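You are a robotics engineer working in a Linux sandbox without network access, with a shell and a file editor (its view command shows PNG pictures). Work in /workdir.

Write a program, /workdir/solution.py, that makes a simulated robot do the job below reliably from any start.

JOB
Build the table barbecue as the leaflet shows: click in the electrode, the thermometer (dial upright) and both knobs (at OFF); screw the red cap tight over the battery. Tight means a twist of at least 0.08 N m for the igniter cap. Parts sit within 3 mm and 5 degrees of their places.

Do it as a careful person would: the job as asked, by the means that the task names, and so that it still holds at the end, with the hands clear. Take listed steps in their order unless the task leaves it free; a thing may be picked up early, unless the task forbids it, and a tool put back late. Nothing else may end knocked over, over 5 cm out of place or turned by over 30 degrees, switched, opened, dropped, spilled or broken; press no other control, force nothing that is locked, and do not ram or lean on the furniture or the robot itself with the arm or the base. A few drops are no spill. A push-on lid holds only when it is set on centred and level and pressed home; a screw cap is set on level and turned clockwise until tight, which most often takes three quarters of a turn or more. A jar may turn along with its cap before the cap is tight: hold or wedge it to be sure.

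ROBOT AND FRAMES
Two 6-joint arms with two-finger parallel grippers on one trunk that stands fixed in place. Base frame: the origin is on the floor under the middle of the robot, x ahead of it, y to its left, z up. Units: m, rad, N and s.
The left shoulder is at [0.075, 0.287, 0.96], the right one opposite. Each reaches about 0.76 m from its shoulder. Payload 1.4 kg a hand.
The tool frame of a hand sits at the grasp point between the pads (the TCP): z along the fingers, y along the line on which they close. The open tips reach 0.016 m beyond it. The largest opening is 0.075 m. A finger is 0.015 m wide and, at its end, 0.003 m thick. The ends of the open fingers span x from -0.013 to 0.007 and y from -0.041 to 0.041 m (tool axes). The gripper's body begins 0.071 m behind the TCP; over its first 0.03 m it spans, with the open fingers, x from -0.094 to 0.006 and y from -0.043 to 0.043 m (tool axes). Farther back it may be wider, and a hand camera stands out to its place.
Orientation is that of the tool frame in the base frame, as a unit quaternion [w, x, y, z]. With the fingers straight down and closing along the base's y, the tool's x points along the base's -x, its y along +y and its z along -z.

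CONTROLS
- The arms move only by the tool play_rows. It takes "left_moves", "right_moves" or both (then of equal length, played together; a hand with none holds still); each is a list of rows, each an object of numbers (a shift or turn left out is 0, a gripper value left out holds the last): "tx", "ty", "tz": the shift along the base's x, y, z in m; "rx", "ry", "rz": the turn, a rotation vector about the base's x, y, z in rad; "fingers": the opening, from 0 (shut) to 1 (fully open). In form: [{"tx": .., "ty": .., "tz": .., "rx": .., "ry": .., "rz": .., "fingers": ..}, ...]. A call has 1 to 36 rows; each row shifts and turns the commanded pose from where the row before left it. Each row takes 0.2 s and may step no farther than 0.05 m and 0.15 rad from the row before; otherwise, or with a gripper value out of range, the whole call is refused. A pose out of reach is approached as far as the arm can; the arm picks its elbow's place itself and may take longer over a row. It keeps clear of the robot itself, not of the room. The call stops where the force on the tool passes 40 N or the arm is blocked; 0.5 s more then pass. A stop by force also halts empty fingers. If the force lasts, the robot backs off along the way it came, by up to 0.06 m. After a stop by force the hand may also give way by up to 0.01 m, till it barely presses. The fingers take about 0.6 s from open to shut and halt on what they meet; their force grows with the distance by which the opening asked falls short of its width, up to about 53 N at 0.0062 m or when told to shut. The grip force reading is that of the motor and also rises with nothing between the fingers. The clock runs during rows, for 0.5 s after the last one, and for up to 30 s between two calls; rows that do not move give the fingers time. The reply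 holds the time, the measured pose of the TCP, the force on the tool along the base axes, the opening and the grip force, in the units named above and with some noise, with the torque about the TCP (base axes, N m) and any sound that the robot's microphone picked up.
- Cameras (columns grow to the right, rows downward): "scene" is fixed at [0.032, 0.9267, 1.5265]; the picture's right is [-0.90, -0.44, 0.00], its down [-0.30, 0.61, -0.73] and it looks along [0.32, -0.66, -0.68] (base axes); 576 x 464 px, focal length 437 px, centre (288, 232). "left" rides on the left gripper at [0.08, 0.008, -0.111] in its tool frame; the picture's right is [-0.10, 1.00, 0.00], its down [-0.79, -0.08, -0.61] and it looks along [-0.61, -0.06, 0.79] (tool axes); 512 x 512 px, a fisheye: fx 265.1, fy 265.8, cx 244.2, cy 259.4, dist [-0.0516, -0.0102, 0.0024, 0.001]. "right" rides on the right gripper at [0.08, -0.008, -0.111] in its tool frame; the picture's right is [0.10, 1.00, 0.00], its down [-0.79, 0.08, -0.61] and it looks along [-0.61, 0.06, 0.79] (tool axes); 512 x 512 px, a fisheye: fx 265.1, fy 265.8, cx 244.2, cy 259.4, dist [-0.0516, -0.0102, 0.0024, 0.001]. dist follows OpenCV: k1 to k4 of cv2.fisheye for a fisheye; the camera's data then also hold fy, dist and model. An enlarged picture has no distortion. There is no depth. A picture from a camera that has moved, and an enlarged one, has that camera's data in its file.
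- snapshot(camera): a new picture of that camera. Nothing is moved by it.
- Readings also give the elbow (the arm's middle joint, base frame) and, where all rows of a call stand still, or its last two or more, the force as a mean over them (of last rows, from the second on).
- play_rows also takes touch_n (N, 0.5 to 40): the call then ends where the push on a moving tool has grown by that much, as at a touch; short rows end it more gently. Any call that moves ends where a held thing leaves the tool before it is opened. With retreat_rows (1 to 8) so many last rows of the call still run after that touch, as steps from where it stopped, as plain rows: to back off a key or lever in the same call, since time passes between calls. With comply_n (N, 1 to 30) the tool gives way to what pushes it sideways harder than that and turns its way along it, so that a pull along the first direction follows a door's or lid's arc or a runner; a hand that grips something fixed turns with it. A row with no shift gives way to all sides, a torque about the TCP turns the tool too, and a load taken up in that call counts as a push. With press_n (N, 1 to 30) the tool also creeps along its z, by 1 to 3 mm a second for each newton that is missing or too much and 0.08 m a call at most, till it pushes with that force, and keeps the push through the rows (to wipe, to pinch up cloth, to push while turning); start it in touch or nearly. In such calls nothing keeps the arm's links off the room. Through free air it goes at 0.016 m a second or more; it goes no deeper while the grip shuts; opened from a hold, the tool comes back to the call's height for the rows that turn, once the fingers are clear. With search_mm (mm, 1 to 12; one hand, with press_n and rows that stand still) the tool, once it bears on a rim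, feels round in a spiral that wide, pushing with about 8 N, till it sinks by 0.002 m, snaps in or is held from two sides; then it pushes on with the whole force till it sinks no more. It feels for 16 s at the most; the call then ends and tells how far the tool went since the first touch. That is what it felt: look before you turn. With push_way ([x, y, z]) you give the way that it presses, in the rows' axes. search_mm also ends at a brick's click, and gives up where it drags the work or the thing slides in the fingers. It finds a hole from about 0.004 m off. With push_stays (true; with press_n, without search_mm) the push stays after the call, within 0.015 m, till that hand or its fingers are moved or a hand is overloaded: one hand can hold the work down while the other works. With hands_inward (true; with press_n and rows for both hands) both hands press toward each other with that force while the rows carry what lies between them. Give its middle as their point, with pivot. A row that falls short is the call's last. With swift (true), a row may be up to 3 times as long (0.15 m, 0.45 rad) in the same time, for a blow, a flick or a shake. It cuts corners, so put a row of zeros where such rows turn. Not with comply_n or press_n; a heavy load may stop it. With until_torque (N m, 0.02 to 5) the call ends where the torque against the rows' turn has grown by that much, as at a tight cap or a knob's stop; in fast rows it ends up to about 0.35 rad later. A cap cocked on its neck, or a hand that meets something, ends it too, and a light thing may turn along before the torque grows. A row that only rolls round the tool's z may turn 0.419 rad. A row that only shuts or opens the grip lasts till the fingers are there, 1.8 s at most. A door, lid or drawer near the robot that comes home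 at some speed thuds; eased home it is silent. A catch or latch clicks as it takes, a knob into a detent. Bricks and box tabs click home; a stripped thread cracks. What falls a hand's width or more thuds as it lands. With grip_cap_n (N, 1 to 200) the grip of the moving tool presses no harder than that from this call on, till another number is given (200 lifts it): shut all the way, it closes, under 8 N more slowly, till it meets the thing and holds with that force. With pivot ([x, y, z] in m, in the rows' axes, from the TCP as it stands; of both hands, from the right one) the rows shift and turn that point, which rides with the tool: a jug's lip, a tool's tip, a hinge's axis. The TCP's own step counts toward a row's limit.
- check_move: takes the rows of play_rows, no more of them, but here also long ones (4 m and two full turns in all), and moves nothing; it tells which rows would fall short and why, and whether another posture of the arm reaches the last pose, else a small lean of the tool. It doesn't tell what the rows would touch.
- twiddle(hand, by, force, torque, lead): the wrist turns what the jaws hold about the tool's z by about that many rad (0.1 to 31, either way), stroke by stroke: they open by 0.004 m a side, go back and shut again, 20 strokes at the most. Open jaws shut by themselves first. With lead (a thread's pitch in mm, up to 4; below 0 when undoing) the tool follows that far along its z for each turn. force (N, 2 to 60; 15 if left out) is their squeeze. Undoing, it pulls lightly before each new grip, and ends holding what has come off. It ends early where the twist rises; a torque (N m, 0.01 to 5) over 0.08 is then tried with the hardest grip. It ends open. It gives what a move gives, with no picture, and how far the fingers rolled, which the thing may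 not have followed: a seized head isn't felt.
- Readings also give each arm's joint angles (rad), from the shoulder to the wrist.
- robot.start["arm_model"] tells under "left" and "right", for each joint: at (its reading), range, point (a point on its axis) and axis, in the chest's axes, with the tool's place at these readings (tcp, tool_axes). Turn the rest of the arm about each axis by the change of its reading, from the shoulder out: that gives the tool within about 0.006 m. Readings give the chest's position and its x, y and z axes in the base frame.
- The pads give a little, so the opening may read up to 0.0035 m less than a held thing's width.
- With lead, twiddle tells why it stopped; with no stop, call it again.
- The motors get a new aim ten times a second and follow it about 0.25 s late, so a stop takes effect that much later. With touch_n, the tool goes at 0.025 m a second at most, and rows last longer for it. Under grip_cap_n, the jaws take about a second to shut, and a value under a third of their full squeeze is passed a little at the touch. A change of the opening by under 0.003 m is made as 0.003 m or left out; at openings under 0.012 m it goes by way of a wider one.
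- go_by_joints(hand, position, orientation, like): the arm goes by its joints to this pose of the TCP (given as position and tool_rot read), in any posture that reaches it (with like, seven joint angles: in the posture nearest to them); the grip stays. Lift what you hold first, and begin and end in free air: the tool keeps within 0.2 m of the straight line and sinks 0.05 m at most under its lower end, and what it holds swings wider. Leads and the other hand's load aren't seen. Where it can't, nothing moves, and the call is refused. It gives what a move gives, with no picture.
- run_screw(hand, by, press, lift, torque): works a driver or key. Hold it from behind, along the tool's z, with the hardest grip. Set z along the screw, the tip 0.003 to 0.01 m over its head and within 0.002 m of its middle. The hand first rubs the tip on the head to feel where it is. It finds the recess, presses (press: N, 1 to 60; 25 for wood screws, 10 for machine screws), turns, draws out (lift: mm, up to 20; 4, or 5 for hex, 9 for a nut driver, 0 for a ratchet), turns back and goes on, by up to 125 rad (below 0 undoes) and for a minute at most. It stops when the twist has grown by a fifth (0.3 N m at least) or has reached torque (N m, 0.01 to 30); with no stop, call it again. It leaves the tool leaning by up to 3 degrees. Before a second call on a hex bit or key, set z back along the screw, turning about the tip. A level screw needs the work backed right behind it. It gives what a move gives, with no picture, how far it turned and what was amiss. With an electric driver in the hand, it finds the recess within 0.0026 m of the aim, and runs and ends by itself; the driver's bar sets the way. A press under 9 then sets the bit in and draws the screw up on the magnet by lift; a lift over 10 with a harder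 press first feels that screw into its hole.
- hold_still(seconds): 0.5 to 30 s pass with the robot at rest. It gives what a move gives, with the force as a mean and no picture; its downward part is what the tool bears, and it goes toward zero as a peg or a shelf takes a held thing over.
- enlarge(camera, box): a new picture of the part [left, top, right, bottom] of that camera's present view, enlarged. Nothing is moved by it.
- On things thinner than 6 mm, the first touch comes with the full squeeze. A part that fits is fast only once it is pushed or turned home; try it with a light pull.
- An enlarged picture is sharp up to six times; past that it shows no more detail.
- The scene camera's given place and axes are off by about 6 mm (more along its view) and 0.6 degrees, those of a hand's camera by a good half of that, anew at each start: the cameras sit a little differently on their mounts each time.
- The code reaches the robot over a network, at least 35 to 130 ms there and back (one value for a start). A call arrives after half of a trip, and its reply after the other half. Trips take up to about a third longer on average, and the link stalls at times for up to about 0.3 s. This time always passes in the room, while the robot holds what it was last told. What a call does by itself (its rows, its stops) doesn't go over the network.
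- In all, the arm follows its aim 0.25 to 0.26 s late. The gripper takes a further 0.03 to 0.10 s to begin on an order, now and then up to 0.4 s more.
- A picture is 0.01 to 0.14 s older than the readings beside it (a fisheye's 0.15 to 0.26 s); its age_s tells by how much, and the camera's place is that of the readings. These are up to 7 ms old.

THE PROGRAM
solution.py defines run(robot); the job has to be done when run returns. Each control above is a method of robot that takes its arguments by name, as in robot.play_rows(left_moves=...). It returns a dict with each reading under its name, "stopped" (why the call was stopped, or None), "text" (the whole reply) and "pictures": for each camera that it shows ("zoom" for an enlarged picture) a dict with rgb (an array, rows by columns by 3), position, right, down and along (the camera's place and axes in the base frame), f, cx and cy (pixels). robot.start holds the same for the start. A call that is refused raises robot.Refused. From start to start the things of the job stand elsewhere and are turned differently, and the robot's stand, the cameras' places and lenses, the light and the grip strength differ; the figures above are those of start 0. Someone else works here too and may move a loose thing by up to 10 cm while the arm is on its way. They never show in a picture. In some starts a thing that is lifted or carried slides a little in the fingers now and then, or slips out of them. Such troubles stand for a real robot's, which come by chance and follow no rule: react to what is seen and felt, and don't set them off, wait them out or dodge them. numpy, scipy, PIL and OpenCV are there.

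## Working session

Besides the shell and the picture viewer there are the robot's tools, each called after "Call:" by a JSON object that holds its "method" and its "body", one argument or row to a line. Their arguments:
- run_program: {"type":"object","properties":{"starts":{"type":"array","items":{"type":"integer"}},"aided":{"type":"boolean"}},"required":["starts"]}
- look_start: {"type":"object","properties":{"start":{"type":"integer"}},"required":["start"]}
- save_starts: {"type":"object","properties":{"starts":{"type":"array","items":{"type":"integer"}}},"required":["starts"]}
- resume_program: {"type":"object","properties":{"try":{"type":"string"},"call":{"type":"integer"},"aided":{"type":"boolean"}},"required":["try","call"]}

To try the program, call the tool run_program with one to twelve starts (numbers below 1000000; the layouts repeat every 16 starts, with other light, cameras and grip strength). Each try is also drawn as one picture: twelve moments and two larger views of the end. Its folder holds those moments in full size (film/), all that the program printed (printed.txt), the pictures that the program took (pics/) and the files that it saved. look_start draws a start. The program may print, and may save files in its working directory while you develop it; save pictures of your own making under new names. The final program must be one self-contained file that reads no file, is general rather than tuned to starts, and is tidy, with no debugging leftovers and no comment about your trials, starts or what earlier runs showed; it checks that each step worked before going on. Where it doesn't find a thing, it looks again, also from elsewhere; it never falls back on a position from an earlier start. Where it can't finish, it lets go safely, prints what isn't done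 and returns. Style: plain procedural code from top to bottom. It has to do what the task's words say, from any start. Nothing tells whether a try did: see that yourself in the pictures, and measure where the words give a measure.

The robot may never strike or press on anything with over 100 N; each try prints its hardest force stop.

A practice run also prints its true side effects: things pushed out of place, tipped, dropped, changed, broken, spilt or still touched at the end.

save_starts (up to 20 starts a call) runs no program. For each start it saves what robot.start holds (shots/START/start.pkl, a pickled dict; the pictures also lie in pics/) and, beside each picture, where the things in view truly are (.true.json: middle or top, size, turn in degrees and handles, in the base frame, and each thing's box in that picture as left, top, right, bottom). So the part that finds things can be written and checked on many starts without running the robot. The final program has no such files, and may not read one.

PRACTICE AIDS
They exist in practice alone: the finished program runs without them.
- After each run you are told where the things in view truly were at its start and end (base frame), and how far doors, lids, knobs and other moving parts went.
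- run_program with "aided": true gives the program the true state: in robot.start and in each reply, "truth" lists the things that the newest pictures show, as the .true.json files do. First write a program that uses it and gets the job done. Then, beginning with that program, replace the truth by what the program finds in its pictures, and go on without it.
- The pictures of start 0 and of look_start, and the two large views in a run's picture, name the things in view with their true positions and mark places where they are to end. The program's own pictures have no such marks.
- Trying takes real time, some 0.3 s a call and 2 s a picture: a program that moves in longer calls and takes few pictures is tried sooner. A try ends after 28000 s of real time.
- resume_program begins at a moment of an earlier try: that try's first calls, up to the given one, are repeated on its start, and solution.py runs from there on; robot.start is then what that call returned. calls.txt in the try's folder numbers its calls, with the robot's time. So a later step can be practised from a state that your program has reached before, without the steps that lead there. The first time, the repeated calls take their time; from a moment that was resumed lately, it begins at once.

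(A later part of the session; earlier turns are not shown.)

```bash
cd /workdir; cat src/g_motion.py src/h_sight.py src/j_plan.py
```

```text
# ---------------------------------------------------------------- moving an arm

RIG = {}
FRICTION = np.array([0.03, 0.13, 0.02, 0.32, 0.28, 0.4]) * DEG
SLAB = shell([block(0, 0, 2000, 2000, -500, 0, "table")], 9000)
BEAM = shell([block(0, 0, 135, 440, 860, 965, "hand"), block(0, 0, 80, 80, 0, 1600, "hand")], 9000)
CUPBOARD = shell([block(-100, -500, 165, 500, 440, 1200, "green")], 9000)
PARKED = {"left": pose(pointing(0.8), (0.22, 0.48, 0.97)), "right": pose(pointing(-0.8), (0.23, -0.49, 0.87))}


class Trouble(Exception):
    """A step did not go as planned."""


def call(control, **arguments):
    reply = getattr(RIG["robot"], control)(**arguments)
    note_readings(reply)
    return reply


def row_of(step):
    return dict(zip(("tx", "ty", "tz", "rx", "ry", "rz"), np.asarray(step, float).tolist()))


def play(hand, rows, **options):
    """Plays rows, in as many calls as it takes, and tells why they were stopped, if they were."""
    for first in range(0, len(rows), 36):
        stopped = call("play_rows", **{hand + "_moves": rows[first:first + 36]}, **options)["stopped"]
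        if stopped:
            ARMS[hand]["lead"][:] = 0
            return stopped
    return None


def set_fingers(hand, gap, squeeze=200, wait=1):
    play(hand, [{"fingers": float(np.clip(gap / WIDEST, 0, 1))}] + [{}] * wait, grip_cap_n=squeeze)


def drive(hand, path, pace=1.0, wait=1, gap=None, **options):
    """Goes through these true joint angles; each joint is led by as much as its friction holds it back."""
    arm, commands = ARMS[hand], []
    lead = arm["lead"]
    for k, q in enumerate(path):
        if k:
            ahead = path[min(k + 3, len(path) - 1)] - path[k - 1]
            lead = np.where(abs(ahead) > 0.3 * FRICTION, np.sign(ahead) * FRICTION, lead)
        commands.append(forward(hand, q - joint_errors(hand, q)[0] + lead - arm["lead"]))
    arm["lead"] = lead
    rows, last = [], commands[0]
    for T, following in zip(commands[1:], commands[2:] + [None]):
        if following is None or row_share(step_to(last, following)) > pace:
            step = step_to(last, T)
            count = 1 + int(row_share(step) / pace)
            rows += [row_of(step / count)] * count
            last = T
    if gap is not None:
        rows[0] = dict(rows[0], fingers=min(gap / WIDEST, 1.0))
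    return play(hand, rows + [{}] * wait, **options)


def row_share(step):
    return max(norm(step[:3]) / 0.045, norm(step[3:]) / 0.14)


def straight(hand, aim):
    """The joint angles along a straight line of the tool."""
    start = where(hand)
    step = step_to(start, aim)
    path = joints_for(hand, np.array([nudge(start, step * t) for t in np.linspace(0, 1, 2 + int(4 * row_share(step)))]))
    if np.isnan(path).any():
        raise Trouble("out of reach")
    return path


def glide(hand, aim, pace=0.5, **options):
    return drive(hand, straight(hand, aim), pace, **options)


def miss_of(hand, aim, points):
    """How far these points of the tool are from where the aim would put them; height counts less."""
    return norm((carry(aim, points) - carry(where(hand), points)) * (1, 1, 0.35)).max()


def home_in(hand, aim, points, tolerance, tries=6):
    """Small corrections towards the aim. Wrist joints that are nearly right stay, and the big joints make up for them."""
    for _ in range(tries):
        if miss_of(hand, aim, points) < tolerance:
            return True
        q = true_joints(hand)
        step = straight(hand, aim)[-1] - q
        left = np.r_[0, 0, 0, np.where(abs(step[3:]) < 0.3 * DEG, step[3:], 0)]
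        J = joint_motion(hand, q, carry(aim, points).mean(0))[:3]
        step += np.r_[np.linalg.solve(J[:, :3], J @ left), 0, 0, 0] - left
        drive(hand, [q, q + 0.8 * step], 0.4)
    return miss_of(hand, aim, points) < tolerance


def obstacles(*apart):
    """All that stands in the room, but for these things and what the hands carry."""
    bodies = [(kind_of(name)["shell"], where(name)) for name in things() if name not in apart and not holder_of(name)]
    for name in things("stand"):
        x, y, z = where(name)[:3, 3]
        bodies += [(SLAB, pose(rot_y(-np.pi / 2), (x + 0.06, y, z))), (CUPBOARD, shift(x, max(y - 0.47, -0.22), z))]
    return bodies + [(BEAM, np.eye(4))]


def hand_body(hand):
    return hand_at(ARMS[hand]["gap"])["shell"], where(hand)


def arm_dots(hand, postures):
    """Dots on the hand, on what it carries and round the wrist and the forearm, for each posture."""
    dots = hand_at(ARMS[hand]["gap"])["shell"]["dots"][::2]
    load = load_of(hand)
    if load:
        held = kind_of(load)["shell"]["dots"]
        dots = np.vstack([dots, carry(NODES[load]["T"], held[::1 + len(held) // 300])])
    ball = unit(np.array(list(itertools.product((-1, 0, 1), repeat=3)), float))[1::2]
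    result = []
    for q in postures:
        points, axes, T = arm_chain(hand, q)
        links = np.vstack([np.linspace(points[2], points[3], 5), points[4] - np.outer((0.03, 0.07), axes[4]) * SIDE[hand]])
        result.append(np.vstack([carry(T, dots), (links[:, None] + 0.043 * ball).reshape(-1, 3)]))
    return np.array(result)


def route(hand, goal, margin=0.02):
    """Joint angles along a free way to this posture: direct, or else from two random trees that grow together."""
    start = true_joints(hand)
    bodies = obstacles() + [(SLAB, where("table")), hand_body(other(hand))]
    reach = np.array([0.5, 0.5, 0.4, 0.25, 0.2, 0.15])
    ends = [(q, clearance(arm_dots(hand, [q]), bodies)[0]) for q in (start, goal)]

    def between(a, b):
        return np.linspace(a, b, 2 + int(norm((b - a) * reach) / 0.01))

    def free(postures):
        needed = np.min([min(room * 0.75, room - MM) + 0.15 * norm((postures - q) * reach) for q, room in ends], 0)
        return (clearance(arm_dots(hand, postures), bodies, margin + MM) >= np.minimum(needed, margin)).all()

    def open_way(a, b):
        postures = between(a, b)[1:]
        return all(free(postures[k::4]) for k in (2, 0, 1, 3) if k < len(postures))

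    pick = np.random.default_rng(0)
    trees = [[[start]], [[goal]]]
    way = [start, goal] if open_way(start, goal) else None
    for turn in range(900):
        if way:
            break
        own, far = trees[turn % 2], trees[1 - turn % 2]
        towards = start + pick.random() * (goal - start) + pick.standard_normal(6) * 0.5 - (0, 0.3, 0, 0, 0, 0)
        branch = min(own, key=lambda chain: norm((chain[-1] - towards) * reach))
        step = towards - branch[-1]
        q = branch[-1] + step * min(1, pick.choice((0.02, 0.06, 0.15)) / norm(step * reach))
        if arm_room(hand, q) > 0.04 and open_way(branch[-1], q):
            own.append(branch + [q])
            facing = min(far, key=lambda chain: norm((chain[-1] - q) * reach))
            if open_way(q, facing[-1]):
                way = (own[-1] + facing[::-1])[::-1 if turn % 2 else 1]
    if not way:
        raise Trouble("no free way")
    legs, k = [], 0
    while k < len(way) - 1:
        last = next(j for j in range(len(way) - 1, k, -1) if j == k + 1 or open_way(way[k], way[j]))
        legs.append(between(way[k], way[last]))
        k = last
    return legs


def arm_room(hand, q):
    return joint_room(q - ARMS[hand]["errors"][:6])


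def travel(hand, aim, alone=True, margin=0.02, gap=None):
    """Takes the tool to a pose in free air; the other arm first gets out of the way."""
    if alone and norm(where(other(hand))[:3, 3] - PARKED[other(hand)][:3, 3]) > 0.04:
        travel(other(hand), PARKED[other(hand)], False)
    goal = joints_for(hand, aim)
    if arm_room(hand, goal) < 0:
        raise Trouble("out of reach")
    for leg in route(hand, goal, margin):
        if drive(hand, leg, 0.6 if load_of(hand) else 0.9, 1, gap):
            raise Trouble("the arm met something on its way")
    if row_share(step_to(where(hand), aim)) > 0.6:
        raise Trouble("the arm fell short")


# ---------------------------------------------------------------- looking at things that are known


def picture(hand, around=None):
    """A new picture of a hand's camera, enlarged about these points if any are given."""
    camera = hand + " camera"
    if around is None:
        lens = RIG["robot"].snapshot(camera=hand)["pictures"][hand]
    else:
        pixels = project(ARMS[hand]["lens"], carry(inverse(where(camera)), around))
        middle, half = (pixels.max(0) + pixels.min(0)) / 2, max(np.ptp(pixels, axis=0).max() / 2 + 10, 36)
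        box = np.r_[np.clip(middle - half, 0, 472), np.clip(middle + half, 40, 512)]
        lens = RIG["robot"].enlarge(camera=hand, box=[int(v) for v in box])["pictures"]["zoom"]
    note_pose(hand, camera_pose(lens) @ inverse(ARMS[hand]["mount"]))
    return dict(lens, hand=hand, q=ARMS[hand]["q"], gap=ARMS[hand]["gap"])


def in_the_way(*apart):
    """The meshes that may hide something."""
    return ([(kind_of(name)["mesh"], where(name)) for name in things() if name not in apart]
            + [(hand_at(ARMS[hand]["gap"])["mesh"], where(hand)) for hand in HANDS])


def mesh_error(name, camera):
    """A mesh that is a little too large or too small is seen at a wrong distance."""
    return np.c_[doubt(0.15, 0.15, 0.15, 0.15), np.r_[0.005 * (middle_of(name) - where(camera)[:3, 3]), 0, 0, 0]]


def sight(name, lens, spread):
    """Fits a thing to a picture without changing the belief."""
    camera = lens["hand"] + " camera"
    return fit([(lens, where(camera))], kind_of(name)["mesh"], where(name), spread, in_the_way(name), rounds=4)


def observe(name, lens, boldness=1.0):
    """Corrects the belief by a thing in a picture; None if too little of it is in view, else whether it was there.

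    The search allows for the thing having wandered, and if it has, what was known of its pose is given up."""
    camera, node = lens["hand"] + " camera", NODES[name]
    known = spread_against(name, camera)
    wander = both(where(node["parent"])[:3, :3]) @ node["wander"] * boldness
    result = sight(name, lens, root_of(known @ known.T + wander @ wander.T))
    if result["count"] < 40:
        return None
    if result["score"] < 0.45:
        return False
    error = mesh_error(name, camera)
    step = step_to(where(name), result["T"])
    cov = known @ known.T + error @ error.T
    if step @ result["info"] @ np.linalg.solve(np.eye(6) + cov @ result["info"], step) > 25:
        loosen(name, node["wander"] * boldness)
    take_fit(name, camera, result, error)
    return True


def corners_of(name):
    body = kind_of(name)["shell"]
    return carry(where(name), np.stack(np.meshgrid(*zip(body["low"], body["high"])), -1).reshape(-1, 3))


def find_own_fingers(hand, lens):
    camera = hand + " camera"
    result = fit([(lens, where(camera))], solid(finger_pieces(ARMS[hand]["gap"])), where(hand),
                 spread_against(hand, camera), [(solid(WRIST_PIECES[:2]), where(hand))], rounds=5)
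    if result["score"] > 0.45:
        take_fit(hand, camera, result, doubt(0.3, 0.3, 0.3, 0.3))
    return result["score"]


def view_of(hand, point, turn=0.0, distances=(0.3, 0.26, 0.22, 0.34)):
    """A free pose of the tool from which its camera sees this point, as nearly from above as may be."""
    bodies = obstacles() + [(SLAB, raised(where("table"), 0.11))]
    heading = np.arctan2(*(point - arm_base(hand))[1::-1]) + turn
    for pitch, distance in itertools.product(np.arange(0, 1, 0.1), distances):
        R = pointing(heading, pitch)
        T = pose(R, point - R @ (ARMS[hand]["mount"][:3, 3] + distance * np.array([-0.17, 0, 0.985])))
        q = joints_for(hand, T)
        if arm_room(hand, q) > 0.12 and clearance(arm_dots(hand, [q]), bodies, 0.04)[0] > 0.03:
            return T
    raise Trouble("no view of it")


# ---------------------------------------------------------------- choosing hands and grips

NEVER = 1e3
REGRIP = 2.0


def alike(facts, T):
    """The poses in which a thing has the same shape as in T; a round thing on its side keeps its y axis level."""
    if facts["turns"] == ROUND and abs(T[2, 2]) < 0.9:
        level = np.arctan2(T[2, 1], T[2, 0])
        return np.array([T @ spin(level), T @ spin(level + np.pi)])
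    return np.array([T @ spin(2 * np.pi * k / facts["turns"]) for k in range(facts["turns"])])


def lift_at(T):
    """How far a thing at this pose is raised straight up before it travels."""
    x, y, z = carry(inverse(where("firebox")), T[:3, 3])
    return max(0.13 - z, 0.035 * (z > 0.12), 0.02) if abs(x) < 0.13 and abs(y) < 0.085 else 0.03


def reach_costs(tools, lift):
    """For each hand, what it costs to hold its tool at each of these poses and lifted from it."""
    costs = []
    for hand in HANDS:
        room = np.minimum(arm_room(hand, joints_for(hand, tools)), arm_room(hand, joints_for(hand, raised(tools, lift))))
        costs.append(np.where(room > 0.05, (np.maximum(0.25 - room, 0) / 0.14) ** 2, NEVER))
    return np.array(costs)


def crowding(room, plenty):
    return np.where(room > 0.6 * MM, 3 * (np.maximum(plenty - room, 0) / plenty) ** 2, NEVER)


def hand_crowding(tools, gap, bodies):
    """What it costs to have the hand at these poses, or a little over them, among these bodies."""
    dots = hand_at(gap)["shell"]["dots"]
    steps = np.array([tools, raised(tools, 0.012)])
    tips = dots[:, 2] > -0.03
    return (crowding(clearance(carry(steps, dots[tips]), bodies, 4 * MM).min(0), 4 * MM)
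            + crowding(clearance(carry(steps, dots[~tips]), bodies, 10 * MM).min(0) - MM, 9 * MM))


def hold_costs(ways, widths, poses, bodies=None):
    """What it costs each hand to hold a thing in each way at each pose; without bodies, only the table is minded."""
    tools = poses[None] @ ways[:, None]
    costs = np.zeros((2,) + tools.shape[:2])
    for width in np.unique(widths):
        same = widths == width
        hull = hand_at(width + 7 * MM)["hull"]
        heights = tools[same][..., 2, :3] @ hull.T + tools[same][..., 2, 3:] - table_height()
        costs[:, same] = np.where(heights.min(-1) > 0.5 * MM,
                                  crowding(heights[..., hull[:, 2] < -0.03].min(-1) - MM, 9 * MM), NEVER)
        worth = same[:, None] & (costs[0] < NEVER)
        costs[:, worth] += reach_costs(tools[worth], lift_at(poses[0]))
        worth &= costs.min(0) < NEVER
        if bodies is not None and worth.any():
            costs[:, worth] += hand_crowding(tools[worth], width + 7 * MM, bodies)
    return costs


def spare_spots(name):
    """Free poses where a thing can be set down for a new grip, as (host, pose in it, price)."""
    facts = kind_of(name)
    area = ConvexHull(RIG["tabletop"]).equations
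    grid = np.array([(x, y) for x in np.arange(0.24, 0.56, 0.025) for y in np.arange(-0.22, 0.6, 0.025)])
    grid = grid[(grid @ area[:, :2].T + area[:, 2]).max(1) < -0.01]
    favourite = (0.4, 0.5) if name == "hood" else (0.36, 0)
    bodies, spots, dots = obstacles(name), [], facts["shell"]["dots"][::3]
    for rest in facts["rests"]:
        if rest[2, 2] < -0.9:
            continue
        for yaw in np.arange(0, 360 / facts["turns"] if rest[2, 2] > 0.9 else 360, 15) * DEG:
            poses = np.array([shift(x, y, 0) @ spin(yaw) @ rest for x, y in grid])
            points = carry(where("table") @ poses, dots)
            inside = -(points[..., :2] @ area[:, :2].T + area[:, 2]).max((1, 2))
            room = np.minimum(clearance(points, bodies, 0.04), inside + 0.025)
            price = 2 * (1 - room / 0.04) ** 2 + (norm(grid - favourite) / 0.25) ** 2 + NEVER * (room < 0.01)
            for _ in range(6):
                best = price.argmin()
                if price[best] < NEVER:
                    spots.append(("table", poses[best], price[best]))
                price = np.where(norm(grid - grid[best]) < 0.045, NEVER, price)
    if name == "electrode":
        spots += [("firebox", shift(x * MM, -0.13, 0.095), 0.0) for x in (-108, -45, 45, 108)]
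    return spots


def plan_move(name, host, seats):
    """Chooses the hand, the way to hold the thing and where to take it: to a seat, or to a spot for a new grip."""
    facts, held, bodies = kind_of(name), holder_of(name), obstacles(name)
    ways, points, widths, own = facts["tools"], facts["points"], facts["widths"], facts["costs"]
    if held:
        node = NODES[name]
        ways, points = np.vstack([ways, inverse(node["T"])[None]]), np.vstack([points, node["point"]])
        widths, own = np.r_[widths, node["width"]], np.r_[own, NEVER]
        starts, first = where(name)[None], np.full((2, len(ways), 1), NEVER)
        first[HANDS.index(held), -1] = 0
    else:
        starts = alike(facts, where(name))
        first = hold_costs(ways, widths, starts, bodies) + own[:, None]
    goals = np.vstack([alike(facts, seat) for seat in seats])
    last = hold_costs(ways, widths, where(host) @ goals, bodies)
    stops = [dict(host=host, poses=goals, costs=last, price=0.0, exact=True)]

    def best_way():
        """The cheapest chain of grips: its cost, its first hand and way, and its stops."""
        at = np.array([stop["costs"].min(2).ravel() for stop in stops])
        onward = np.r_[0, np.full(len(stops) - 1, NEVER)]
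        for _ in range(2 * (len(stops) > 1)):
            leaving = at + np.tile(own, 2) + (at + onward[:, None]).min(0)
            onward[1:] = leaving.min(1)[1:] + [stop["price"] + REGRIP for stop in stops[1:]]
        total = at + onward[:, None] + first.min(2).ravel()
        stop, grip = np.unravel_index(total.argmin(), total.shape)
        chain = [stop]
        while chain[-1] and len(chain) < 3:
            chain.append((at + onward[:, None])[:, leaving[chain[-1]].argmin()].argmin())
        return total.min(), divmod(grip, len(ways)), [stops[k] for k in chain]

    cost, (side, way), chain = best_way()
    if cost > REGRIP + 1 and first.min() < NEVER and last.min() < NEVER:
        for spot_host, T, price in spare_spots(name):
            poses = alike(facts, T)
            stops.append(dict(host=spot_host, poses=poses, costs=hold_costs(ways, widths, where(spot_host) @ poses),
                              price=price, exact=False))
        for _ in range(80):
            cost, (side, way), chain = best_way()
            if cost >= NEVER or all(stop["exact"] for stop in chain):
                break
            for stop in chain:
                if not stop["exact"]:
                    stop.update(exact=True, costs=hold_costs(ways, widths, where(stop["host"]) @ stop["poses"], bodies))
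    turn = inverse(where(name)) @ starts[first[side, way].argmin()]
    return dict(hand=HANDS[side], tool=turn @ ways[way], point=carry(turn, points[way]), width=widths[way], cost=cost,
                host=chain[0]["host"], pose=chain[0]["poses"][chain[0]["costs"][side, way].argmin()] @ inverse(turn),
                seated=chain[0] is stops[0])
```

```bash
cd /workdir; cat src/k_handle.py; cat dev/core.py dev/rt.py dev/truth.py dev/cal.py; cat solution.py
```

```text
# ---------------------------------------------------------------- taking and laying down

ON_TABLE = doubt(3, 0, 0, 3)
SEATED = doubt(1, 1, 1, 1)


def look_at(name, hand):
    """A wide picture for the surroundings and the thing; whether it is where it is believed to be."""
    lens = picture(hand)
    observe("firebox", lens)
    return observe(name, lens)


def look_closely(name, hand):
    return observe(name, picture(hand, corners_of(name)))


def opening_for(name, plan):
    """The widest opening, up to the usual one, that the neighbours leave room for."""
    tools, bodies = (where(name) @ plan["tool"])[None], obstacles(name)
    gaps = plan["width"] + np.linspace(kind_of(name)["slack"], 7 * MM, 4)
    return gaps[np.argmin([hand_crowding(tools, gap, bodies)[0] + 0.15 * k for k, gap in enumerate(gaps)])]


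def way_out(hand, T, lift, gap, name):
    """Two poses that lead from T into the open: a little up, then up and aside if there is more room that way."""
    dots, bodies = hand_at(gap)["shell"]["dots"], obstacles(name)
    if holder_of(name):
        dots = np.vstack([dots, carry(NODES[name]["T"], kind_of(name)["shell"]["dots"][::2])])
    first = raised(T, min(lift, 0.012))
    asides = [(0, 0)] + [(r * np.cos(a), r * np.sin(a)) for r in (0.008, 0.018) for a in np.arange(8) * np.pi / 4]
    ends = np.array([shift(x, y, lift) @ T for x, y in asides])
    room = np.minimum(clearance(carry(ends, dots), bodies, 0.012), clearance(carry((first + ends) / 2, dots), bodies, 0.012))
    reach = np.minimum(arm_room(hand, joints_for(hand, ends)), 0.1)
    return first, ends[np.argmax(room + 0.2 * reach - 0.25 * norm(np.array(asides)))]


def take(name, plan):
    hand, gap = plan["hand"], opening_for(name, plan)
    pad = carry(inverse(plan["tool"]), plan["point"])[None]

    def approach():
        T = where(name) @ plan["tool"]
        return (T,) + way_out(hand, T, lift_at(where(name)), gap, name)

    travel(hand, approach()[2], gap=gap)
    if not look_at(name, hand) or not look_closely(name, hand):
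        raise Trouble("it is not where it was")
    home_in(hand, approach()[2], pad, 2 * MM, 2)
    glide(hand, approach()[1], 0.2, touch_n=8, wait=2)
    look_closely(name, hand)
    T, low, high = approach()
    home_in(hand, low, pad, MM, 2)
    glide(hand, raised(T, MM), 0.1, touch_n=8)
    home_in(hand, T, pad, 0.7 * MM, 3)
    look_closely(name, hand)
    set_fingers(hand, 0, kind_of(name)["squeeze"])
    if abs(ARMS[hand]["gap"] - plan["width"]) > 5 * MM:
        set_fingers(hand, gap)
        glide(hand, low, 0.2, wait=0)
        glide(hand, high)
        raise Trouble("the fingers missed it")
    lift = lift_at(where(name))
    note_grip(name, hand, plan)
    for T in way_out(hand, where(hand), lift, ARMS[hand]["gap"], name):
        glide(hand, T, 0.25, wait=2)
    check_load(name, picture(hand, corners_of(name)))


def note_grip(name, hand, plan):
    """The jaws centre and square what they hold; it can still slide and turn between the pads."""
    T = inverse(where(hand)) @ where(name)
    point = carry(T, plan["point"]) * (1, 0, 1)
    R = rot(np.cross(T[:3, :3] @ plan["tool"][:3, 1], (0, 1, 0))) @ T[:3, :3]
    T = pose(R, point - R @ plan["point"])
    arm = lever(T[:3, 3] - point)
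    set_node(name, hand, T, arm @ np.diag([MM, 0.5 * MM, MM, 1.5 * DEG, 2 * DEG, 1.5 * DEG]), point=plan["point"],
             width=plan["width"], wander=arm @ np.diag([2 * MM, 0.3 * MM, 2 * MM, DEG, 4 * DEG, DEG]))


def check_load(name, lens):
    hand = holder_of(name)
    if ARMS[hand]["gap"] < NODES[name]["width"] - 6 * MM:
        raise Trouble("it slipped out")
    if observe(name, lens) is False and not observe(name, lens, 3):
        raise Trouble("it has shifted in the fingers")


def let_go(name, host, slack):
    hand = holder_of(name)
    reparent(name, host)
    set_fingers(hand, NODES[name]["width"] + slack)
    loosen(name, SEATED)
    NODES[name]["wander"] = SEATED
    for T in way_out(hand, where(hand), lift_at(where(name)), ARMS[hand]["gap"], name):
        glide(hand, T, 0.15, wait=2)


def tool_for(name, host, seat, height):
    """The tool's pose that holds the thing this high over a seat in the host's frame."""
    return raised(where(host) @ seat, height) @ inverse(NODES[name]["T"])


def set_down(name, host, seat):
    """Stands the held thing on a flat place."""
    hand = holder_of(name)
    travel(hand, tool_for(name, host, seat, 0.03))
    lens = picture(hand)
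    observe("firebox", lens)
    check_load(name, lens)
    glide(hand, tool_for(name, host, seat, 0.008), 0.3)
    home_in(hand, tool_for(name, host, seat, 0.008), NODES[name]["T"][None, :3, 3], 2 * MM, 2)
    glide(hand, tool_for(name, host, seat, -0.008), 0.03, touch_n=3)
    let_go(name, host, 9 * MM)
    T = NODES[name]["T"]
    T = pose(rot(np.cross(T[:3, :3] @ seat[2, :3], UP)) @ T[:3, :3], (T[0, 3], T[1, 3], seat[2, 3]))
    set_node(name, host, T, doubt(3, 0.1, 0.1, 3), wander=ON_TABLE)
    if not look_at(name, hand):
        raise Trouble("it is not where it was put")


def seat_at(x, y, z):
    return shift(x * MM, y * MM, z * MM)


# The seats in the host's frame, the heights over them at which the part is lined up, the points of it that count,
# the sideways tolerance there, and the force that presses it home.
SEATS = {
    "electrode": dict(seats=[seat_at(-52, 0, 39.3)], gates=[12], points=[(0, 0, 0)], tolerance=0.4, press=20),
    "cup": dict(seats=[seat_at(0, 1.1, 29.5)], gates=[12], points=[(0, -45, 0), (0, 45, 0)], tolerance=0.9, press=0),
    "burner": dict(seats=[seat_at(80, 0, 41), seat_at(-80, 0, 41)], gates=[14], points=[(0, -57, 0), (0, 57, 0)],
                   tolerance=0.7, press=0),
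    "tent": dict(seats=[seat_at(x, 0, 68.7) for x in (0, 80, -80)], gates=[52, 32, 16], points=[(0, -74, 0), (0, 74, 0)],
                 tolerance=0.7, press=0),
    "grate": dict(seats=[seat_at(x, 0, 97.5) for x in (-63, 63)], gates=[24], points=[(0, -78, 0), (0, 78, 0)],
                  tolerance=0.7, press=0),
    "knob": dict(seats=[seat_at(x, -122, 98) for x in (-80, 80)], gates=[15], points=[(0, 0, 0), (0, 8, 0)],
                 tolerance=0.4, press=20),
    "battery": dict(seats=[seat_at(0, -122, 62)], gates=[41], points=[(0, 0, 0)], tolerance=0.4, press=0),
    "cap": dict(seats=[seat_at(0, -122, 92)], gates=[22], points=[(0, 0, 0)], tolerance=0.5, press=0),
    "hood": dict(seats=[seat_at(0, 0, 108)], gates=[14], points=[(-100, 0, 0), (100, 0, 0)], tolerance=1.0, press=0),
    "thermometer": dict(seats=[seat_at(0, -36.4, 45)], gates=[27], points=[(0, 0, 0)], tolerance=0.4, press=20),
}


def host_of(name):
    return "hood" if name == "thermometer" else "firebox"


def look_at_seat(name, seat):
    hand, host = holder_of(name), host_of(name)
    lens = picture(hand)
    observe(host, lens)
    check_load(name, lens)
    if NODES[name]["kind"] in ("electrode", "knob", "battery", "cap", "thermometer"):
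        lens = picture(hand, np.vstack([corners_of(name), carry(where(host) @ seat, [(0.02, 0.02, 0), (-0.02, -0.02, 0)])]))
        observe(host, lens)
        check_load(name, lens)


def line_up(name, seat, height, rounds=3):
    """Looks and corrects in turn until the held part is over its seat."""
    hand, host, rule = holder_of(name), host_of(name), SEATS[NODES[name]["kind"]]
    for _ in range(rounds):
        look_at_seat(name, seat)
        points = carry(NODES[name]["T"], np.array(rule["points"]) * MM)
        aim = tool_for(name, host, seat, height)
        if miss_of(hand, aim, points) < rule["tolerance"] * MM * 1.3:
            return
        home_in(hand, aim, points, rule["tolerance"] * MM)


def seat_error(name, seat):
    return step_to(seat, inverse(where(host_of(name))) @ where(name))


def put_in(name, seat):
    hand, host, rule = holder_of(name), host_of(name), SEATS[NODES[name]["kind"]]
    lift = max(lift_at(where(host) @ seat), rule["gates"][0] * MM + 0.008)
    travel(hand, tool_for(name, host, seat, lift))
    look_at_seat(name, seat)
    for gate in rule["gates"]:
        glide(hand, tool_for(name, host, seat, gate * MM), 0.2, wait=2, touch_n=6)
        line_up(name, seat, gate * MM)
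    glide(hand, tool_for(name, host, seat, -0.008), 0.03, touch_n=4)
    look_at_seat(name, seat)
    if rule["press"]:
        play(hand, [{}] * 15, press_n=rule["press"], push_way=[0, 0, -1])
        look_at_seat(name, seat)
    let_go(name, host, 6 * MM)
    look_at(name, hand)
    look_closely(name, hand)


def fit_part(name, seats):
    for _ in range(6):
        plan = plan_move(name, host_of(name), seats)
        if plan["cost"] >= NEVER:
            raise Trouble("no way to hold it")
        if not holder_of(name):
            take(name, plan)
        elif plan["seated"]:
            return put_in(name, plan["pose"])
        else:
            set_down(name, plan["host"], plan["pose"])


import os
os.environ['OPENBLAS_NUM_THREADS']='1'
import glob,pickle,time,sys,json
for _f in sorted(glob.glob('/workdir/src/[a-y]_*.py')): exec(compile(open(_f).read(),_f,'exec'))
np.set_printoptions(precision=4,suppress=True,linewidth=170)
def cpose(p): return pose(Rotation.from_matrix(np.array([p['right'],p['down'],p['along']]).T).as_matrix(),p['position'])
def draw(lens,bodies,sc=1.5,others=(),col=(255,0,255),crop=None,sp=3):
    im=cv2.resize(lens['rgb'],None,fx=sc,fy=sc,interpolation=cv2.INTER_CUBIC)
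    for i,(m,T) in enumerate(bodies):
        e=edge_points(lens,m,T,[b for j,b in enumerate(bodies) if j!=i]+list(others),sp)
        for u in e['pixel']:
            x,y=(u*sc).astype(int);im[y,x]=col
            if sc>1.4: im[y-1:y+1,x-1:x+1]=col
    return im
def sheet(ims,cols,out='/workdir/v/a.png',labels=None):
    h=max(i.shape[0] for i in ims);w=max(i.shape[1] for i in ims);M=np.zeros((h*((len(ims)+cols-1)//cols),w*cols,3),np.uint8)
    for k,i in enumerate(ims):
        i=np.ascontiguousarray(i)
        if labels: cv2.putText(i,str(labels[k]),(3,14),0,.45,(255,255,0))
        M[k//cols*h:k//cols*h+i.shape[0],k%cols*w:k%cols*w+i.shape[1]]=i
    cv2.imwrite(out,M[...,::-1])
def refine(build,p,groups,fixed=(),iters=8,scan=3.0,prior=2.0,pose_sd=(0.004,0.02),verbose=True,sp=4):
    """groups: dicts with views [(lens,C)], T, others; refines shape p and each T"""
    p=dict(p);keys=[k for k in p if k not in fixed];K=len(keys)
    for it in range(iters):
        M={}
        for arg in {v[2:] for g in groups for v in g['views']}:
            m=build(p,*arg);M[arg]=m,np.stack([(build({**p,k:p[k]+0.01},*arg)['points']-m['points'])/0.01 for k in keys],-1)
        data=[]
        for g in groups:
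            Js,Jp,pl,st=[],[],[],[]
            for lens,C,*arg in g['views']:
                m,dV=M[tuple(arg)]
                B=inverse(C);e=edge_points(lens,m,B@g['T'],[(a,B@S) for a,S in g.get('others',[])],sp)
                if len(e['P'])<5: continue
                J=pixel_motion(lens,e,C,g['T'][:3,3]);a,b=m['edges'][e['edge'],:2].T;s=e['share'][:,None,None]
                Js.append(np.einsum('ij,ijk->ik',J[:,:3]@g['T'][:3,:3],dV[a]*(1-s)+dV[b]*s));Jp.append(J)
                f=nearby_edges(lens,e,int(np.clip(np.median(norm(J[:,:3]))*scan*MM+3,6,40)),8);pl.append(f[0]);st.append(f[1])
            data.append([np.vstack(x) for x in (Js,Jp,pl,st)])
        Js=np.vstack([d[0] for d in data]);pl=np.vstack([d[2] for d in data]);st=np.vstack([d[3] for d in data])
        dp=np.zeros(K);cur=np.zeros(len(Js))
        if it<iters-2:
            for k in np.random.permutation(K):
                i=np.flatnonzero(abs(Js[:,k])>0.05)
                if len(i)<10: continue
                ts=np.linspace(-scan,scan,25)
                sc=[(st[i]*np.exp(-.5*((pl[i]-(cur[i]+Js[i,k]*t)[:,None])/1.2)**2)).max(1).mean()-0.002*t*t for t in ts]
                dp[k]=ts[np.argmax(sc)];cur+=Js[:,k]*dp[k]
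        dx=[np.zeros(6) for g in groups];W=np.diag(1/np.repeat(pose_sd,3)**2)
        for wd in (1.8,1.4,1.1,1,1):
            H=np.eye(K)/prior**2*10;r=np.zeros(K);back=[];tot=[]
            for (A,B,pl,st),x,g in zip(data,dx,groups):
                mt=st*np.exp(-.5*((pl-(A@dp+B@x)[:,None])/wd)**2);j=mt.argmax(1);w=mt[np.arange(len(j)),j];aim=pl[np.arange(len(j)),j];tot.append(w.mean())
                Hb=np.linalg.inv(B.T*w@B+g.get('W',W));AB=A.T*w@B;rb=B.T@(w*aim)
                H+=A.T*w@A-AB@Hb@AB.T;r+=A.T@(w*aim)-AB@Hb@rb;back.append((Hb,AB,rb))
            dp=np.linalg.solve(H,r);dx=[Hb@(rb-AB.T@dp) for Hb,AB,rb in back]
        for k,d in zip(keys,dp): p[k]=round(float(p[k]+d),2)
        for g,x,t in zip(groups,dx,tot): g['T']=nudge(g['T'],x);g['score']=t
        if verbose: print(it,round(np.mean(tot),3),round(min(tot),2),round(abs(dp).max(),2),end=' | ')
    print();print('dict('+','.join(f'{k}={v:g}' for k,v in p.items())+')')
    return p

def rpose(r,h): return pose(Rotation.from_quat(r[h+'_tool_rot'],scalar_first=True).as_matrix(),r[h+'_position'])
def camspread(C,T,dp=0.005,dr=0.03): return np.block([[np.eye(3)*dp,-skew(T[:3,3]-C[:3,3])*dr],[np.zeros((3,3)),np.eye(3)*dr]])
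import glob,pickle,time,sys,json,traceback,os
for _f in sorted(glob.glob('/workdir/src/[a-z]_*.py')): exec(compile(open(_f).read(),_f,'exec'))
exec(open('/workdir/dev/truth.py').read())
np.set_printoptions(precision=2,suppress=True,linewidth=170)
DEV=dict(calls=0,t=0,truth={},depth=0,pic=0,t0=time.time(),seat=None)
def log(*a):
    with open('log.txt','a') as f: print(f"{DEV['calls']:4d} {DEV['t']:5.0f}"+' '*DEV['depth'],*a,file=f)
def fmt(s): return ' '.join(f'{v:.1f}' for v in s[:3]/MM)+' |'+' '.join(f'{v:.1f}' for v in s[3:]/DEG)
class Proxy:
    def __init__(s,r): s.r=r;s.start=r.start;s.Refused=r.Refused
    def __getattr__(s,n):
        def f(**k):
            rep=getattr(s.r,n)(**k);DEV['calls']+=1;DEV['t']=rep.get('time_s',DEV['t']);DEV['last']=rep
            if rep.get('truth'): DEV['truth']=rep['truth']
            if n not in('snapshot','enlarge'):
                h=k.get('hand') or ('left' if 'left_moves' in k else 'right');ex={a:b for a,b in k.items() if 'moves' not in a}
                odd={a:b for a,b in rep.items() if not a.startswith(('left_','right_','chest','stops so','stopped in','hardest')) and 'joints allow' not in a and a not in('text','pictures','time_s','truth') and b}
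                log('.',n[:4],h[0],len(k.get(h+'_moves',[])),ex or '',np.array(rep[h+'_position'])*1000,'F',np.round(rep.get(h+'_mean force',rep[h+'_force']),1),'g',rep[h+'_finger_gap'],odd or '')
            return rep
        return f
def traced(name,show=lambda *a,**k:'',after=None):
    g=globals();f=g[name]
    def w(*a,**k):
        log(name.upper(),show(*a,**k));DEV['depth']+=1
        try:
            r=f(*a,**k)
            if after: after(r,*a,**k)
            return r
        except Trouble as e: log('TROUBLE',name,e);raise
        finally: DEV['depth']-=1
    g[name]=w
_picture=picture
def flush_picture():
    l=DEV.pop('lens',None)
    if l is None: return
    os.makedirs('ov',exist_ok=True);C=l['C']
    im=l['rgb'].copy();sc=1.5 if 'dist' in l else 1.0
    im=cv2.resize(im,None,fx=sc,fy=sc,interpolation=cv2.INTER_CUBIC)
    for u,col in l['marks']:
        u=(u*sc).astype(int);im[u[:,1],u[:,0]]=col
    if 'dist' in l: im=im[30:560,40:710]
    cv2.imwrite(f"ov/{l['n']:04d}.png",im[...,::-1])
    pickle.dump(l['state'],open(f"ov/{l['n']:04d}.pkl",'wb'))
def state(): return pickle.dumps(dict(NODES=NODES,ARMS={h:{k:(v if k!='lens' else {a:b for a,b in v.items() if a not in('rgb','tones')}) for k,v in a.items()} for h,a in ARMS.items()},BELIEF=BELIEF,RIG={k:v for k,v in RIG.items() if k not in('robot','views')}))
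def picture(hand,around=None):
    flush_picture();l=_picture(hand,around);l['n']=DEV['calls']
    DEV['lens']=dict(l,C=where(hand+' camera'),marks=[],state=(dict(l),state()));return l
_fit=fit
def fit(*a,**k):
    DEV['fit']=r=_fit(*a,**k);return r
_observe=observe
def observe(name,lens,*a,**k):
    cam=lens['hand']+' camera';before=inverse(where(cam))@where(name);r=_observe(name,lens,*a,**k);f=DEV['fit'];C=where(cam)
    if r is not None:
        log('see',name,lens.get('n'),'W' if 'dist' in lens else 'Z',r,f"{f['score']:.2f} {f['count']}",fmt(step_to(C@before,where(name))))
        if DEV.get('lens',{}).get('n')==lens.get('n'):
            B=inverse(C);e=edge_points(lens,kind_of(name)['mesh'],B@where(name),[(m,B@S) for m,S in in_the_way(name)],3)
            DEV['lens']['marks'].append((e['pixel'],(255,0,0) if not r else (255,255,0) if name in('firebox',) else (255,0,255)))
    return r
def true_rel(name,host):
    T={}
    for n in(name,host):
        c=[t for t in DEV['truth'] if truth_kind(t)==NODES[n]['kind']]
        if not c: return None
        T[n]=min((truth_pose(t) for t in c),key=lambda A:norm(A[:3,3]-(inverse(where('table'))@where(n))[:3,3]))
    return inverse(T[host])@T[name]
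def tell(name,seat):
    T=true_rel(name,host_of(name))
    log('SEAT',name,'believed',fmt(seat_error(name,seat)),' true','' if T is None else f"{(T[:3,3]-seat[:3,3])/MM} tilt {tilt_of(T)/DEG:.0f} yaw {wrap(yaw_of(T)-yaw_of(seat))/DEG:.0f}")
def save(tag):
    flush_picture();os.makedirs('st',exist_ok=True);open(f"st/{DEV['calls']}.pkl",'wb').write(state());log('SAVE',tag,f"real {time.time()-DEV['t0']:.0f}")
def restore(path):
    d=pickle.load(open(path,'rb'))
    for k,v in d.items(): globals()[k].update(v)
    DEV['calls']=int(os.path.basename(path)[:-4])
traced('travel',lambda h,T,*a,**k:f'{h} {T[:3,3]} z{T[:3,2]}')
traced('take',lambda n,p:f"{n} {p['hand']} cost {p['cost']:.1f}",lambda r,n,p:(log('held',fmt(step_to(inverse(p['tool']),NODES[n]['T']))),save('took '+n)))
traced('set_down',lambda n,h,s:f'{n} {h} {s[:3,3]}',lambda r,n,*a:save('down '+n))
traced('put_in',lambda n,s:n,lambda r,n,s:(tell(n,s),save('put '+n)))
traced('look_at_seat',lambda n,s:'',lambda r,n,s:tell(n,s))
traced('let_go',lambda n,*a:n)
_home=home_in
def home_in(hand,aim,points,*a,**k):
    b=miss_of(hand,aim,points);DEV['depth']+=2;r=_home(hand,aim,points,*a,**k);DEV['depth']-=2;log(f'home {b/MM:.1f} -> {miss_of(hand,aim,points)/MM:.1f}',fmt(step_to(aim,where(hand))));return r
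def aided_start(robot,s):
    begin_belief(robot.start);enter_truth(all_truth(s),s,2)
    for h in HANDS: log('fingers',h,find_own_fingers(h,dict(ARMS[h]['lens'],hand=h)))
    for h,p,yaw,pitch in [('left',(.33,.2,1.05),-.15,.25),('left',(.36,.16,1.0),-1.1,.3),('left',(.36,.3,1.0),.8,.3),('left',(.45,.42,1.02),.2,.45),
       ('right',(.3,0,1.0),.6,.25),('right',(.42,.05,.98),1.3,.45),('right',(.32,-.2,.9),0,.2)]:
        travel(h,pose(pointing(yaw,pitch),p));l=picture(h)
        for k in('firebox','grate','hood','cap','knob','cup'):
            for n in things(k): observe(n,l)
        log('fingers',h,find_own_fingers(h,l))
    for h in HANDS: log(h,ARMS[h]['errors'][:9]/DEG,fmt(step_to(ARMS[h]['mount'],NODES[h+' camera']['T'])))
    save('survey')
def dev_run(robot,job):
    RIG['robot']=Proxy(robot);describe_kinds()
    try: job(RIG['robot'])
    except Exception: log(traceback.format_exc());print(traceback.format_exc()[-150:])
    finally: flush_picture()
def layout(): return int(os.getcwd().split('start')[-1].split('_')[0])%16
STAND={0:(.232,.028),1:(.257,.013),2:(.28,.02),3:(.243,-.015),4:(.261,-.03),5:(.22,.003),6:(.209,.008),7:(.287,-.02),8:(.25,.013),9:(.218,.02),10:(.222,-.018),11:(.241,.036),12:(.252,.002),13:(.248,-.026),14:(.233,.024),15:(.24,-.018)}
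def all_truth(s):
    T={}
    for f in glob.glob(f'/workdir/shots/{s%16}/pics/*.true.json'):
        for t in json.load(open(f))['things']: T[t['name'],tuple(t['centre'])]=t
    return list(T.values())
def truth_kind(t): return {'tube':'burner','block':'rack'}.get(t['name'].split()[-1],t['name'].split()[-1])
def truth_pose(t):
    k=truth_kind(t);T=pose(rot_z(t['yaw']*DEG),[*t['centre'][:2],t['foot_top_z'][0]-.74])
    if k=='firebox': T=T@shift(0,.0305,0)
    if k=='knob': T=T@shift(0,-.001,0)
    if k in('electrode','thermometer','battery'): T=pose(rot_z(t['yaw']*DEG)@rot_y(t['tilt']*DEG),np.array(t['centre'])-[0,0,.74])@shift(0,0,-t['size'][2]/2)
    return T
def enter_truth(tr,s,sd=1):
    cnt={}
    for t in tr:
        k=truth_kind(t);cnt[k]=cnt.get(k,0)+1;n=k+(f' {cnt[k]}' if k in('burner','tent','grate','knob') else '')
        set_node(n,'table',truth_pose(t),doubt(sd,.1,.05,sd),kind=k,wander=ON_TABLE if k!='firebox' else doubt(1.5,0,0,.7))
        if k=='firebox': set_node('stand','table',shift(t['centre'][0]+STAND[s%16][0],t['centre'][1]+STAND[s%16][1],0),doubt(8,0,0,.5),kind='stand',wander=doubt(0,0,0,0))
    RIG['tabletop']=np.vstack([corners_of(n)[:,:2] for n in things()])
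exec(open('/workdir/dev/core.py').read());exec(open('/workdir/dev/truth.py').read())
describe_kinds()
def replay(l):
    h=l['hand'];ARMS[h]['gap']=l['gap'];note_pose(h,forward(h,l['q']));note_pose(other(h),forward(other(h),l['other']))
for S in map(int,sys.argv[1:]):
    D=pickle.load(open(f'runs/019_start{S}/survey.pkl','rb'));begin_belief(D['start'])
    tr={}
    for t in D['truth']:
        if t['name'].split()[-1] in 'firebox cup tube tent grate battery hood electrode knob cap thermometer block'.split(): tr[t['name'],tuple(np.round(t['centre'],2))]=t
    enter_truth(tr.values(),S,.7);o=[]
    for n in things(): NODES[n]['wander']=doubt(0,0,0,0)
    for h in HANDS: find_own_fingers(h,dict(ARMS[h]['lens'],hand=h))
    rng=np.random.default_rng(0)
    for i,l in enumerate(D['pics']):
        replay(l);cam=l['hand']+' camera'
        if i in(0,5):
            sp=spread_against('firebox',cam);t=time.time()
            R=[fit([(l,where(cam))],KINDS['firebox']['mesh'],nudge(where('firebox'),sp@rng.standard_normal(6)*(k>0)),sp*.7,in_the_way('firebox'),5) for k in range(10)]
            R.sort(key=lambda r:-r['score']);o.append(str(np.round([r['score'] for r in R],2))+f'{time.time()-t:.0f}s')
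            take_fit('firebox',cam,R[0])
        for k in('firebox','cap','cup','hood','rack','knob','tent','burner','grate','stand'):
            for n in things(k): observe(n,l)
        find_own_fingers(l['hand'],l)
    out=[]
    for l in D['pics']:
        replay(l);cam=l['hand']+' camera'
        for k in('firebox','cap','cup','hood','rack','knob','tent','burner','grate'):
            for n in things(k): observe(n,l)
        l.pop('tones',None);out.append(dict(lens=l,C=where(cam),hands=[(ARMS[h]['gap'],where(h)) for h in HANDS]))
    pickle.dump(dict(views=out,things={n:(NODES[n]['kind'],where(n)) for n in things()},table=table_height(),start=D['start']),open(f'dev/cal{S}.pkl','wb'))
    print(S,len(things()),*o,*[np.round(ARMS[h]['errors'][:6]/DEG,1) for h in HANDS],flush=True)
exec(open('/workdir/dev/rt.py').read())
SURVEY=[('left',-.24,0,0),('left',-.37,-.13,-.4),('left',-.36,.28,0),('left',-.17,.3,0),('left',-.22,-.02,-.9),
        ('right',-.25,-.05,.3),('right',-.36,-.2,0),('right',-.17,-.26,0),('right',-.37,-.41,0),('right',-.13,-.42,0)]
def job(robot):
    begin_belief(robot.start);enter_truth(all_truth(layout()),layout(),2);L=[];tr=list(robot.start.get('truth',[]))
    for h,x,y,turn in SURVEY:
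        travel(h,view_of(h,carry(where('stand'),np.array([x,y,.03])),turn));L.append(picture(h));tr+=list(DEV['truth']);L[-1]['other']=ARMS[other(h)]['q']
    pickle.dump(dict(start=robot.start,pics=L,truth=tr),open('survey.pkl','wb'))
def run(robot): dev_run(robot,job)
```

```bash
cd /workdir; cat mont.py; cat dev/fake.py; ls runs; ls shots/6/pics; python - <<'E'
import json
for t in json.load(open('/workdir/shots/6/pics/000_scene.true.json'))['things']: print(t)
E
```

```text
import sys
from PIL import Image, ImageDraw
# mont.py out cols scale files...
out,cols,sc=sys.argv[1],int(sys.argv[2]),float(sys.argv[3]); fs=sys.argv[4:]
ims=[Image.open(f).convert('RGB') for f in fs]
ims=[i.resize((int(i.width*sc),int(i.height*sc)),Image.LANCZOS) for i in ims]
w=max(i.width for i in ims);h=max(i.height for i in ims)
M=Image.new('RGB',(w*cols,h*((len(ims)+cols-1)//cols)))
for k,(i,f) in enumerate(zip(ims,fs)):
    ImageDraw.Draw(i).text((2,2),f.split('/')[-1][:-4],fill=(255,255,0))
    M.paste(i,((k%cols)*w,(k//cols)*h))
M.save(out)
# kinematic stand-in for the robot: checks plans and routes offline
import os;os.environ['OPENBLAS_NUM_THREADS']='1'
os.makedirs('/tmp/fake',exist_ok=True)
exec(open('/workdir/dev/rt.py').read())
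class Fake:
    Refused=Exception
    def __init__(s,st): s.start=st;s.t=0;s.T={h:pose(Rotation.from_quat(st[h+'_tool_rot'],scalar_first=True).as_matrix(),st[h+'_position']) for h in HANDS};s.g={h:.075 for h in HANDS};s.low=(1,'')
    def play_rows(s,left_moves=(),right_moves=(),**o):
        stop=None
        for h,rows in zip(HANDS,(left_moves,right_moves)):
            for r in rows:
                st=np.array([r.get(k,0) for k in('tx','ty','tz','rx','ry','rz')]);assert norm(st[:3])<=.05 and norm(st[3:])<=.15
                s.T[h]=nudge(s.T[h],st);s.t+=.2
                if 'fingers' in r: s.g[h]=r['fingers']*.075 or DEV['width']
                if joint_room(joints_for(h,s.T[h]))<0: print('LIMIT',h,joints_for(h,s.T[h]))
        rep=dict(stopped=stop,time_s=s.t)
        for h in HANDS:
            rep.update({h+'_position':s.T[h][:3,3],h+'_tool_rot':Rotation.from_matrix(s.T[h][:3,:3]).as_quat(scalar_first=True),h+'_joint angles':np.insert(joints_for(h,s.T[h]),2,0),h+'_finger_gap':s.g[h],h+'_force':[0,0,0],h+'_wrist_torque':[0,0,0],h+'_gripper_force':0})
        return rep
FRICTION[:]=0
def picture(h,around=None): return dict(hand=h)
def observe(*a,**k): return True
def save(t): pass
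def tell(*a): pass
_take=take
def take(n,p): DEV['width']=p['width'];DEV['w']+=p['hand'][0];_take(n,p)
def fake_start(s):
    os.chdir('/tmp/fake');open('log.txt','w');st=pickle.load(open(f'/workdir/shots/{s}/start.pkl','rb'));RIG['robot']=Proxy(Fake(st));begin_belief(st);enter_truth(all_truth(s),s)
if __name__=='__main__':
    describe_kinds();only=[a for a in sys.argv[1:] if not a.isdigit()]
    for s in [int(a) for a in sys.argv[1:] if a.isdigit()]:
        fake_start(s);o=[]
        for k in SEATS:
            for n,seat in zip(things(k),SEATS[k]['seats']):
                t=time.time();DEV['w']=''
                try:
                    if not only or k in only: fit_part(n,[seat]);o.append(f"{n[:3]}:{DEV['w']}"+(f'({time.time()-t:.0f}s)' if time.time()-t>15 else ''))
                except Trouble as e: o.append(f"{n}:{DEV['w']} **{e}**")
                set_node(n,host_of(n),seat,SEATED)
        print(s,' '.join(o),f"robot {DEV['t']:.0f}s",flush=True)
002_start0
003_start4
004_start0
005_start1
005_start14
005_start4
006_start12
007_start0
007_start7
008_start12
008_start14
009_start12
010_start23
010_start7
011_start7
012_start0
012_start1
013_start6
014_start6
015_start1
015_start4
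015_start5
015_start6
016_start1
016_start6
017_start6
018_start6
019_start16
019_start17
019_start18
019_start19
019_start20
019_start21
019_start22
019_start24
019_start25
019_start28
019_start29
019_start30
000_left.json
000_left.png
000_left.true.json
000_right.json
000_right.png
000_right.true.json
000_scene.json
000_scene.png
000_scene.true.json
{'name': 'barbecue firebox', 'centre': [0.407, 0.254, 0.799], 'size': [0.272, 0.243, 0.118], 'yaw': -93.0, 'tilt': 0, 'foot_top_z': [0.74, 0.858], 'box': [169, 144, 308, 267]}
{'name': 'foil grease cup', 'centre': [0.275, 0.046, 0.751], 'size': [0.056, 0.099, 0.022], 'yaw': -91.0, 'tilt': 0, 'foot_top_z': [0.74, 0.762], 'box': [299, 161, 338, 186]}
{'name': 'burner tube', 'centre': [0.502, -0.158, 0.751], 'size': [0.02, 0.132, 0.023], 'yaw': -83.0, 'tilt': 0, 'foot_top_z': [0.74, 0.763], 'box': [244, 108, 286, 120]}
{'name': 'burner tube', 'centre': [0.477, -0.216, 0.751], 'size': [0.02, 0.132, 0.023], 'yaw': 89.0, 'tilt': 0, 'foot_top_z': [0.74, 0.763], 'box': [258, 98, 298, 112]}
{'name': 'flame tent', 'centre': [0.424, 0.066, 0.751], 'size': [0.05, 0.148, 0.022], 'yaw': -93.0, 'tilt': 0, 'foot_top_z': [0.74, 0.762]}
{'name': 'flame tent', 'centre': [0.49, -0.011, 0.751], 'size': [0.05, 0.148, 0.022], 'yaw': -89.0, 'tilt': 0, 'foot_top_z': [0.74, 0.762], 'box': [225, 135, 278, 156]}
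{'name': 'flame tent', 'centre': [0.419, -0.092, 0.751], 'size': [0.05, 0.148, 0.022], 'yaw': -84.0, 'tilt': 0, 'foot_top_z': [0.74, 0.762], 'box': [257, 124, 310, 144]}
{'name': 'half grate', 'centre': [0.257, 0.632, 0.747], 'size': [0.124, 0.159, 0.013], 'yaw': -90.0, 'tilt': 0, 'foot_top_z': [0.74, 0.753], 'handles': [[0.257, 0.632, 0.748]], 'box': [196, 337, 294, 422]}
{'name': 'half grate', 'centre': [0.253, 0.483, 0.747], 'size': [0.124, 0.159, 0.013], 'yaw': -90.0, 'tilt': 0, 'foot_top_z': [0.74, 0.753], 'handles': [[0.253, 0.483, 0.748]], 'box': [228, 280, 317, 351]}
{'name': 'igniter battery', 'centre': [0.244, -0.126, 0.765], 'size': [0.014, 0.014, 0.05], 'yaw': 52.0, 'tilt': 0, 'foot_top_z': [0.74, 0.79], 'box': [341, 124, 348, 141]}
{'name': 'barbecue hood', 'centre': [0.445, 0.563, 0.793], 'size': [0.269, 0.179, 0.106], 'yaw': -90.0, 'tilt': 0, 'foot_top_z': [0.74, 0.846], 'handles': [[0.457, 0.563, 0.837]], 'box': [106, 257, 237, 393]}
{'name': 'spark electrode', 'centre': [0.298, -0.041, 0.755], 'size': [0.012, 0.012, 0.029], 'yaw': -88.0, 'tilt': 0, 'foot_top_z': [0.74, 0.769], 'box': [316, 146, 321, 156]}
{'name': 'burner knob', 'centre': [0.229, -0.045, 0.752], 'size': [0.036, 0.034, 0.024], 'yaw': -112.0, 'tilt': 0, 'foot_top_z': [0.74, 0.764], 'box': [336, 149, 349, 163]}
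{'name': 'burner knob', 'centre': [0.192, -0.163, 0.752], 'size': [0.036, 0.034, 0.024], 'yaw': -11.0, 'tilt': 0, 'foot_top_z': [0.74, 0.764], 'box': [358, 126, 370, 139]}
{'name': 'igniter cap', 'centre': [0.186, -0.22, 0.752], 'size': [0.03, 0.03, 0.024], 'yaw': 52.0, 'tilt': 0, 'foot_top_z': [0.74, 0.764], 'box': [365, 115, 371, 127]}
{'name': 'hood thermometer', 'centre': [0.304, -0.203, 0.752], 'size': [0.04, 0.04, 0.036], 'yaw': -159.0, 'tilt': 52, 'foot_top_z': [0.722, 0.781], 'box': [325, 109, 338, 116]}
```

Call:
{"method": "look_start", "body": {
  "start": 6
}}

```text
time_s: 0.0
left_position: [0.2625, 0.0796, 1.0129]
left_tool_rot: [0.003, 0.004, 1.0, -0.001]
left_force: [0.0, 0.0, -0.3]
left_wrist_torque: [0.03, -0.04, -0.02]
left_finger_gap: 0.075
left_gripper_force: 0.1
left_joint angles: [0.731, 0.229, 0.0, 1.438, 1.468, 1.574, 0.723]
left_elbow: [0.119, 0.247, 1.2172]
right_position: [0.3003, -0.1497, 1.0127]
right_tool_rot: [0.004, -0.004, 1.0, -0.001]
right_force: [0.1, -0.2, -0.6]
right_wrist_torque: [-0.03, -0.03, 0.0]
right_finger_gap: 0.075
right_gripper_force: 0.1
right_joint angles: [0.49, 0.192, 0.0, 1.484, 1.461, 1.576, 0.482]
right_elbow: [0.122, -0.2671, 1.219]
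chest position: [0.0001, 0.0001, 0.9602]
chest axes: [[1.0, 0.0004, 0.0], [-0.0004, 1.0, 0.0], [0.0, 0.0, 1.0]]
pictures: runs/020_start6/pics/000_scene.png, runs/020_start6/pics/000_right.png, runs/020_start6/pics/000_left.png
```

```bash
cd /workdir; python mont.py v/a.png 2 1.5 runs/020_start6/pics/000_scene.png runs/020_start6/pics/000_left.png; ls -la v/a.png
```

```text
-rw-r--r-- 1 agent agent 1685763 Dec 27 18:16 v/a.png
```

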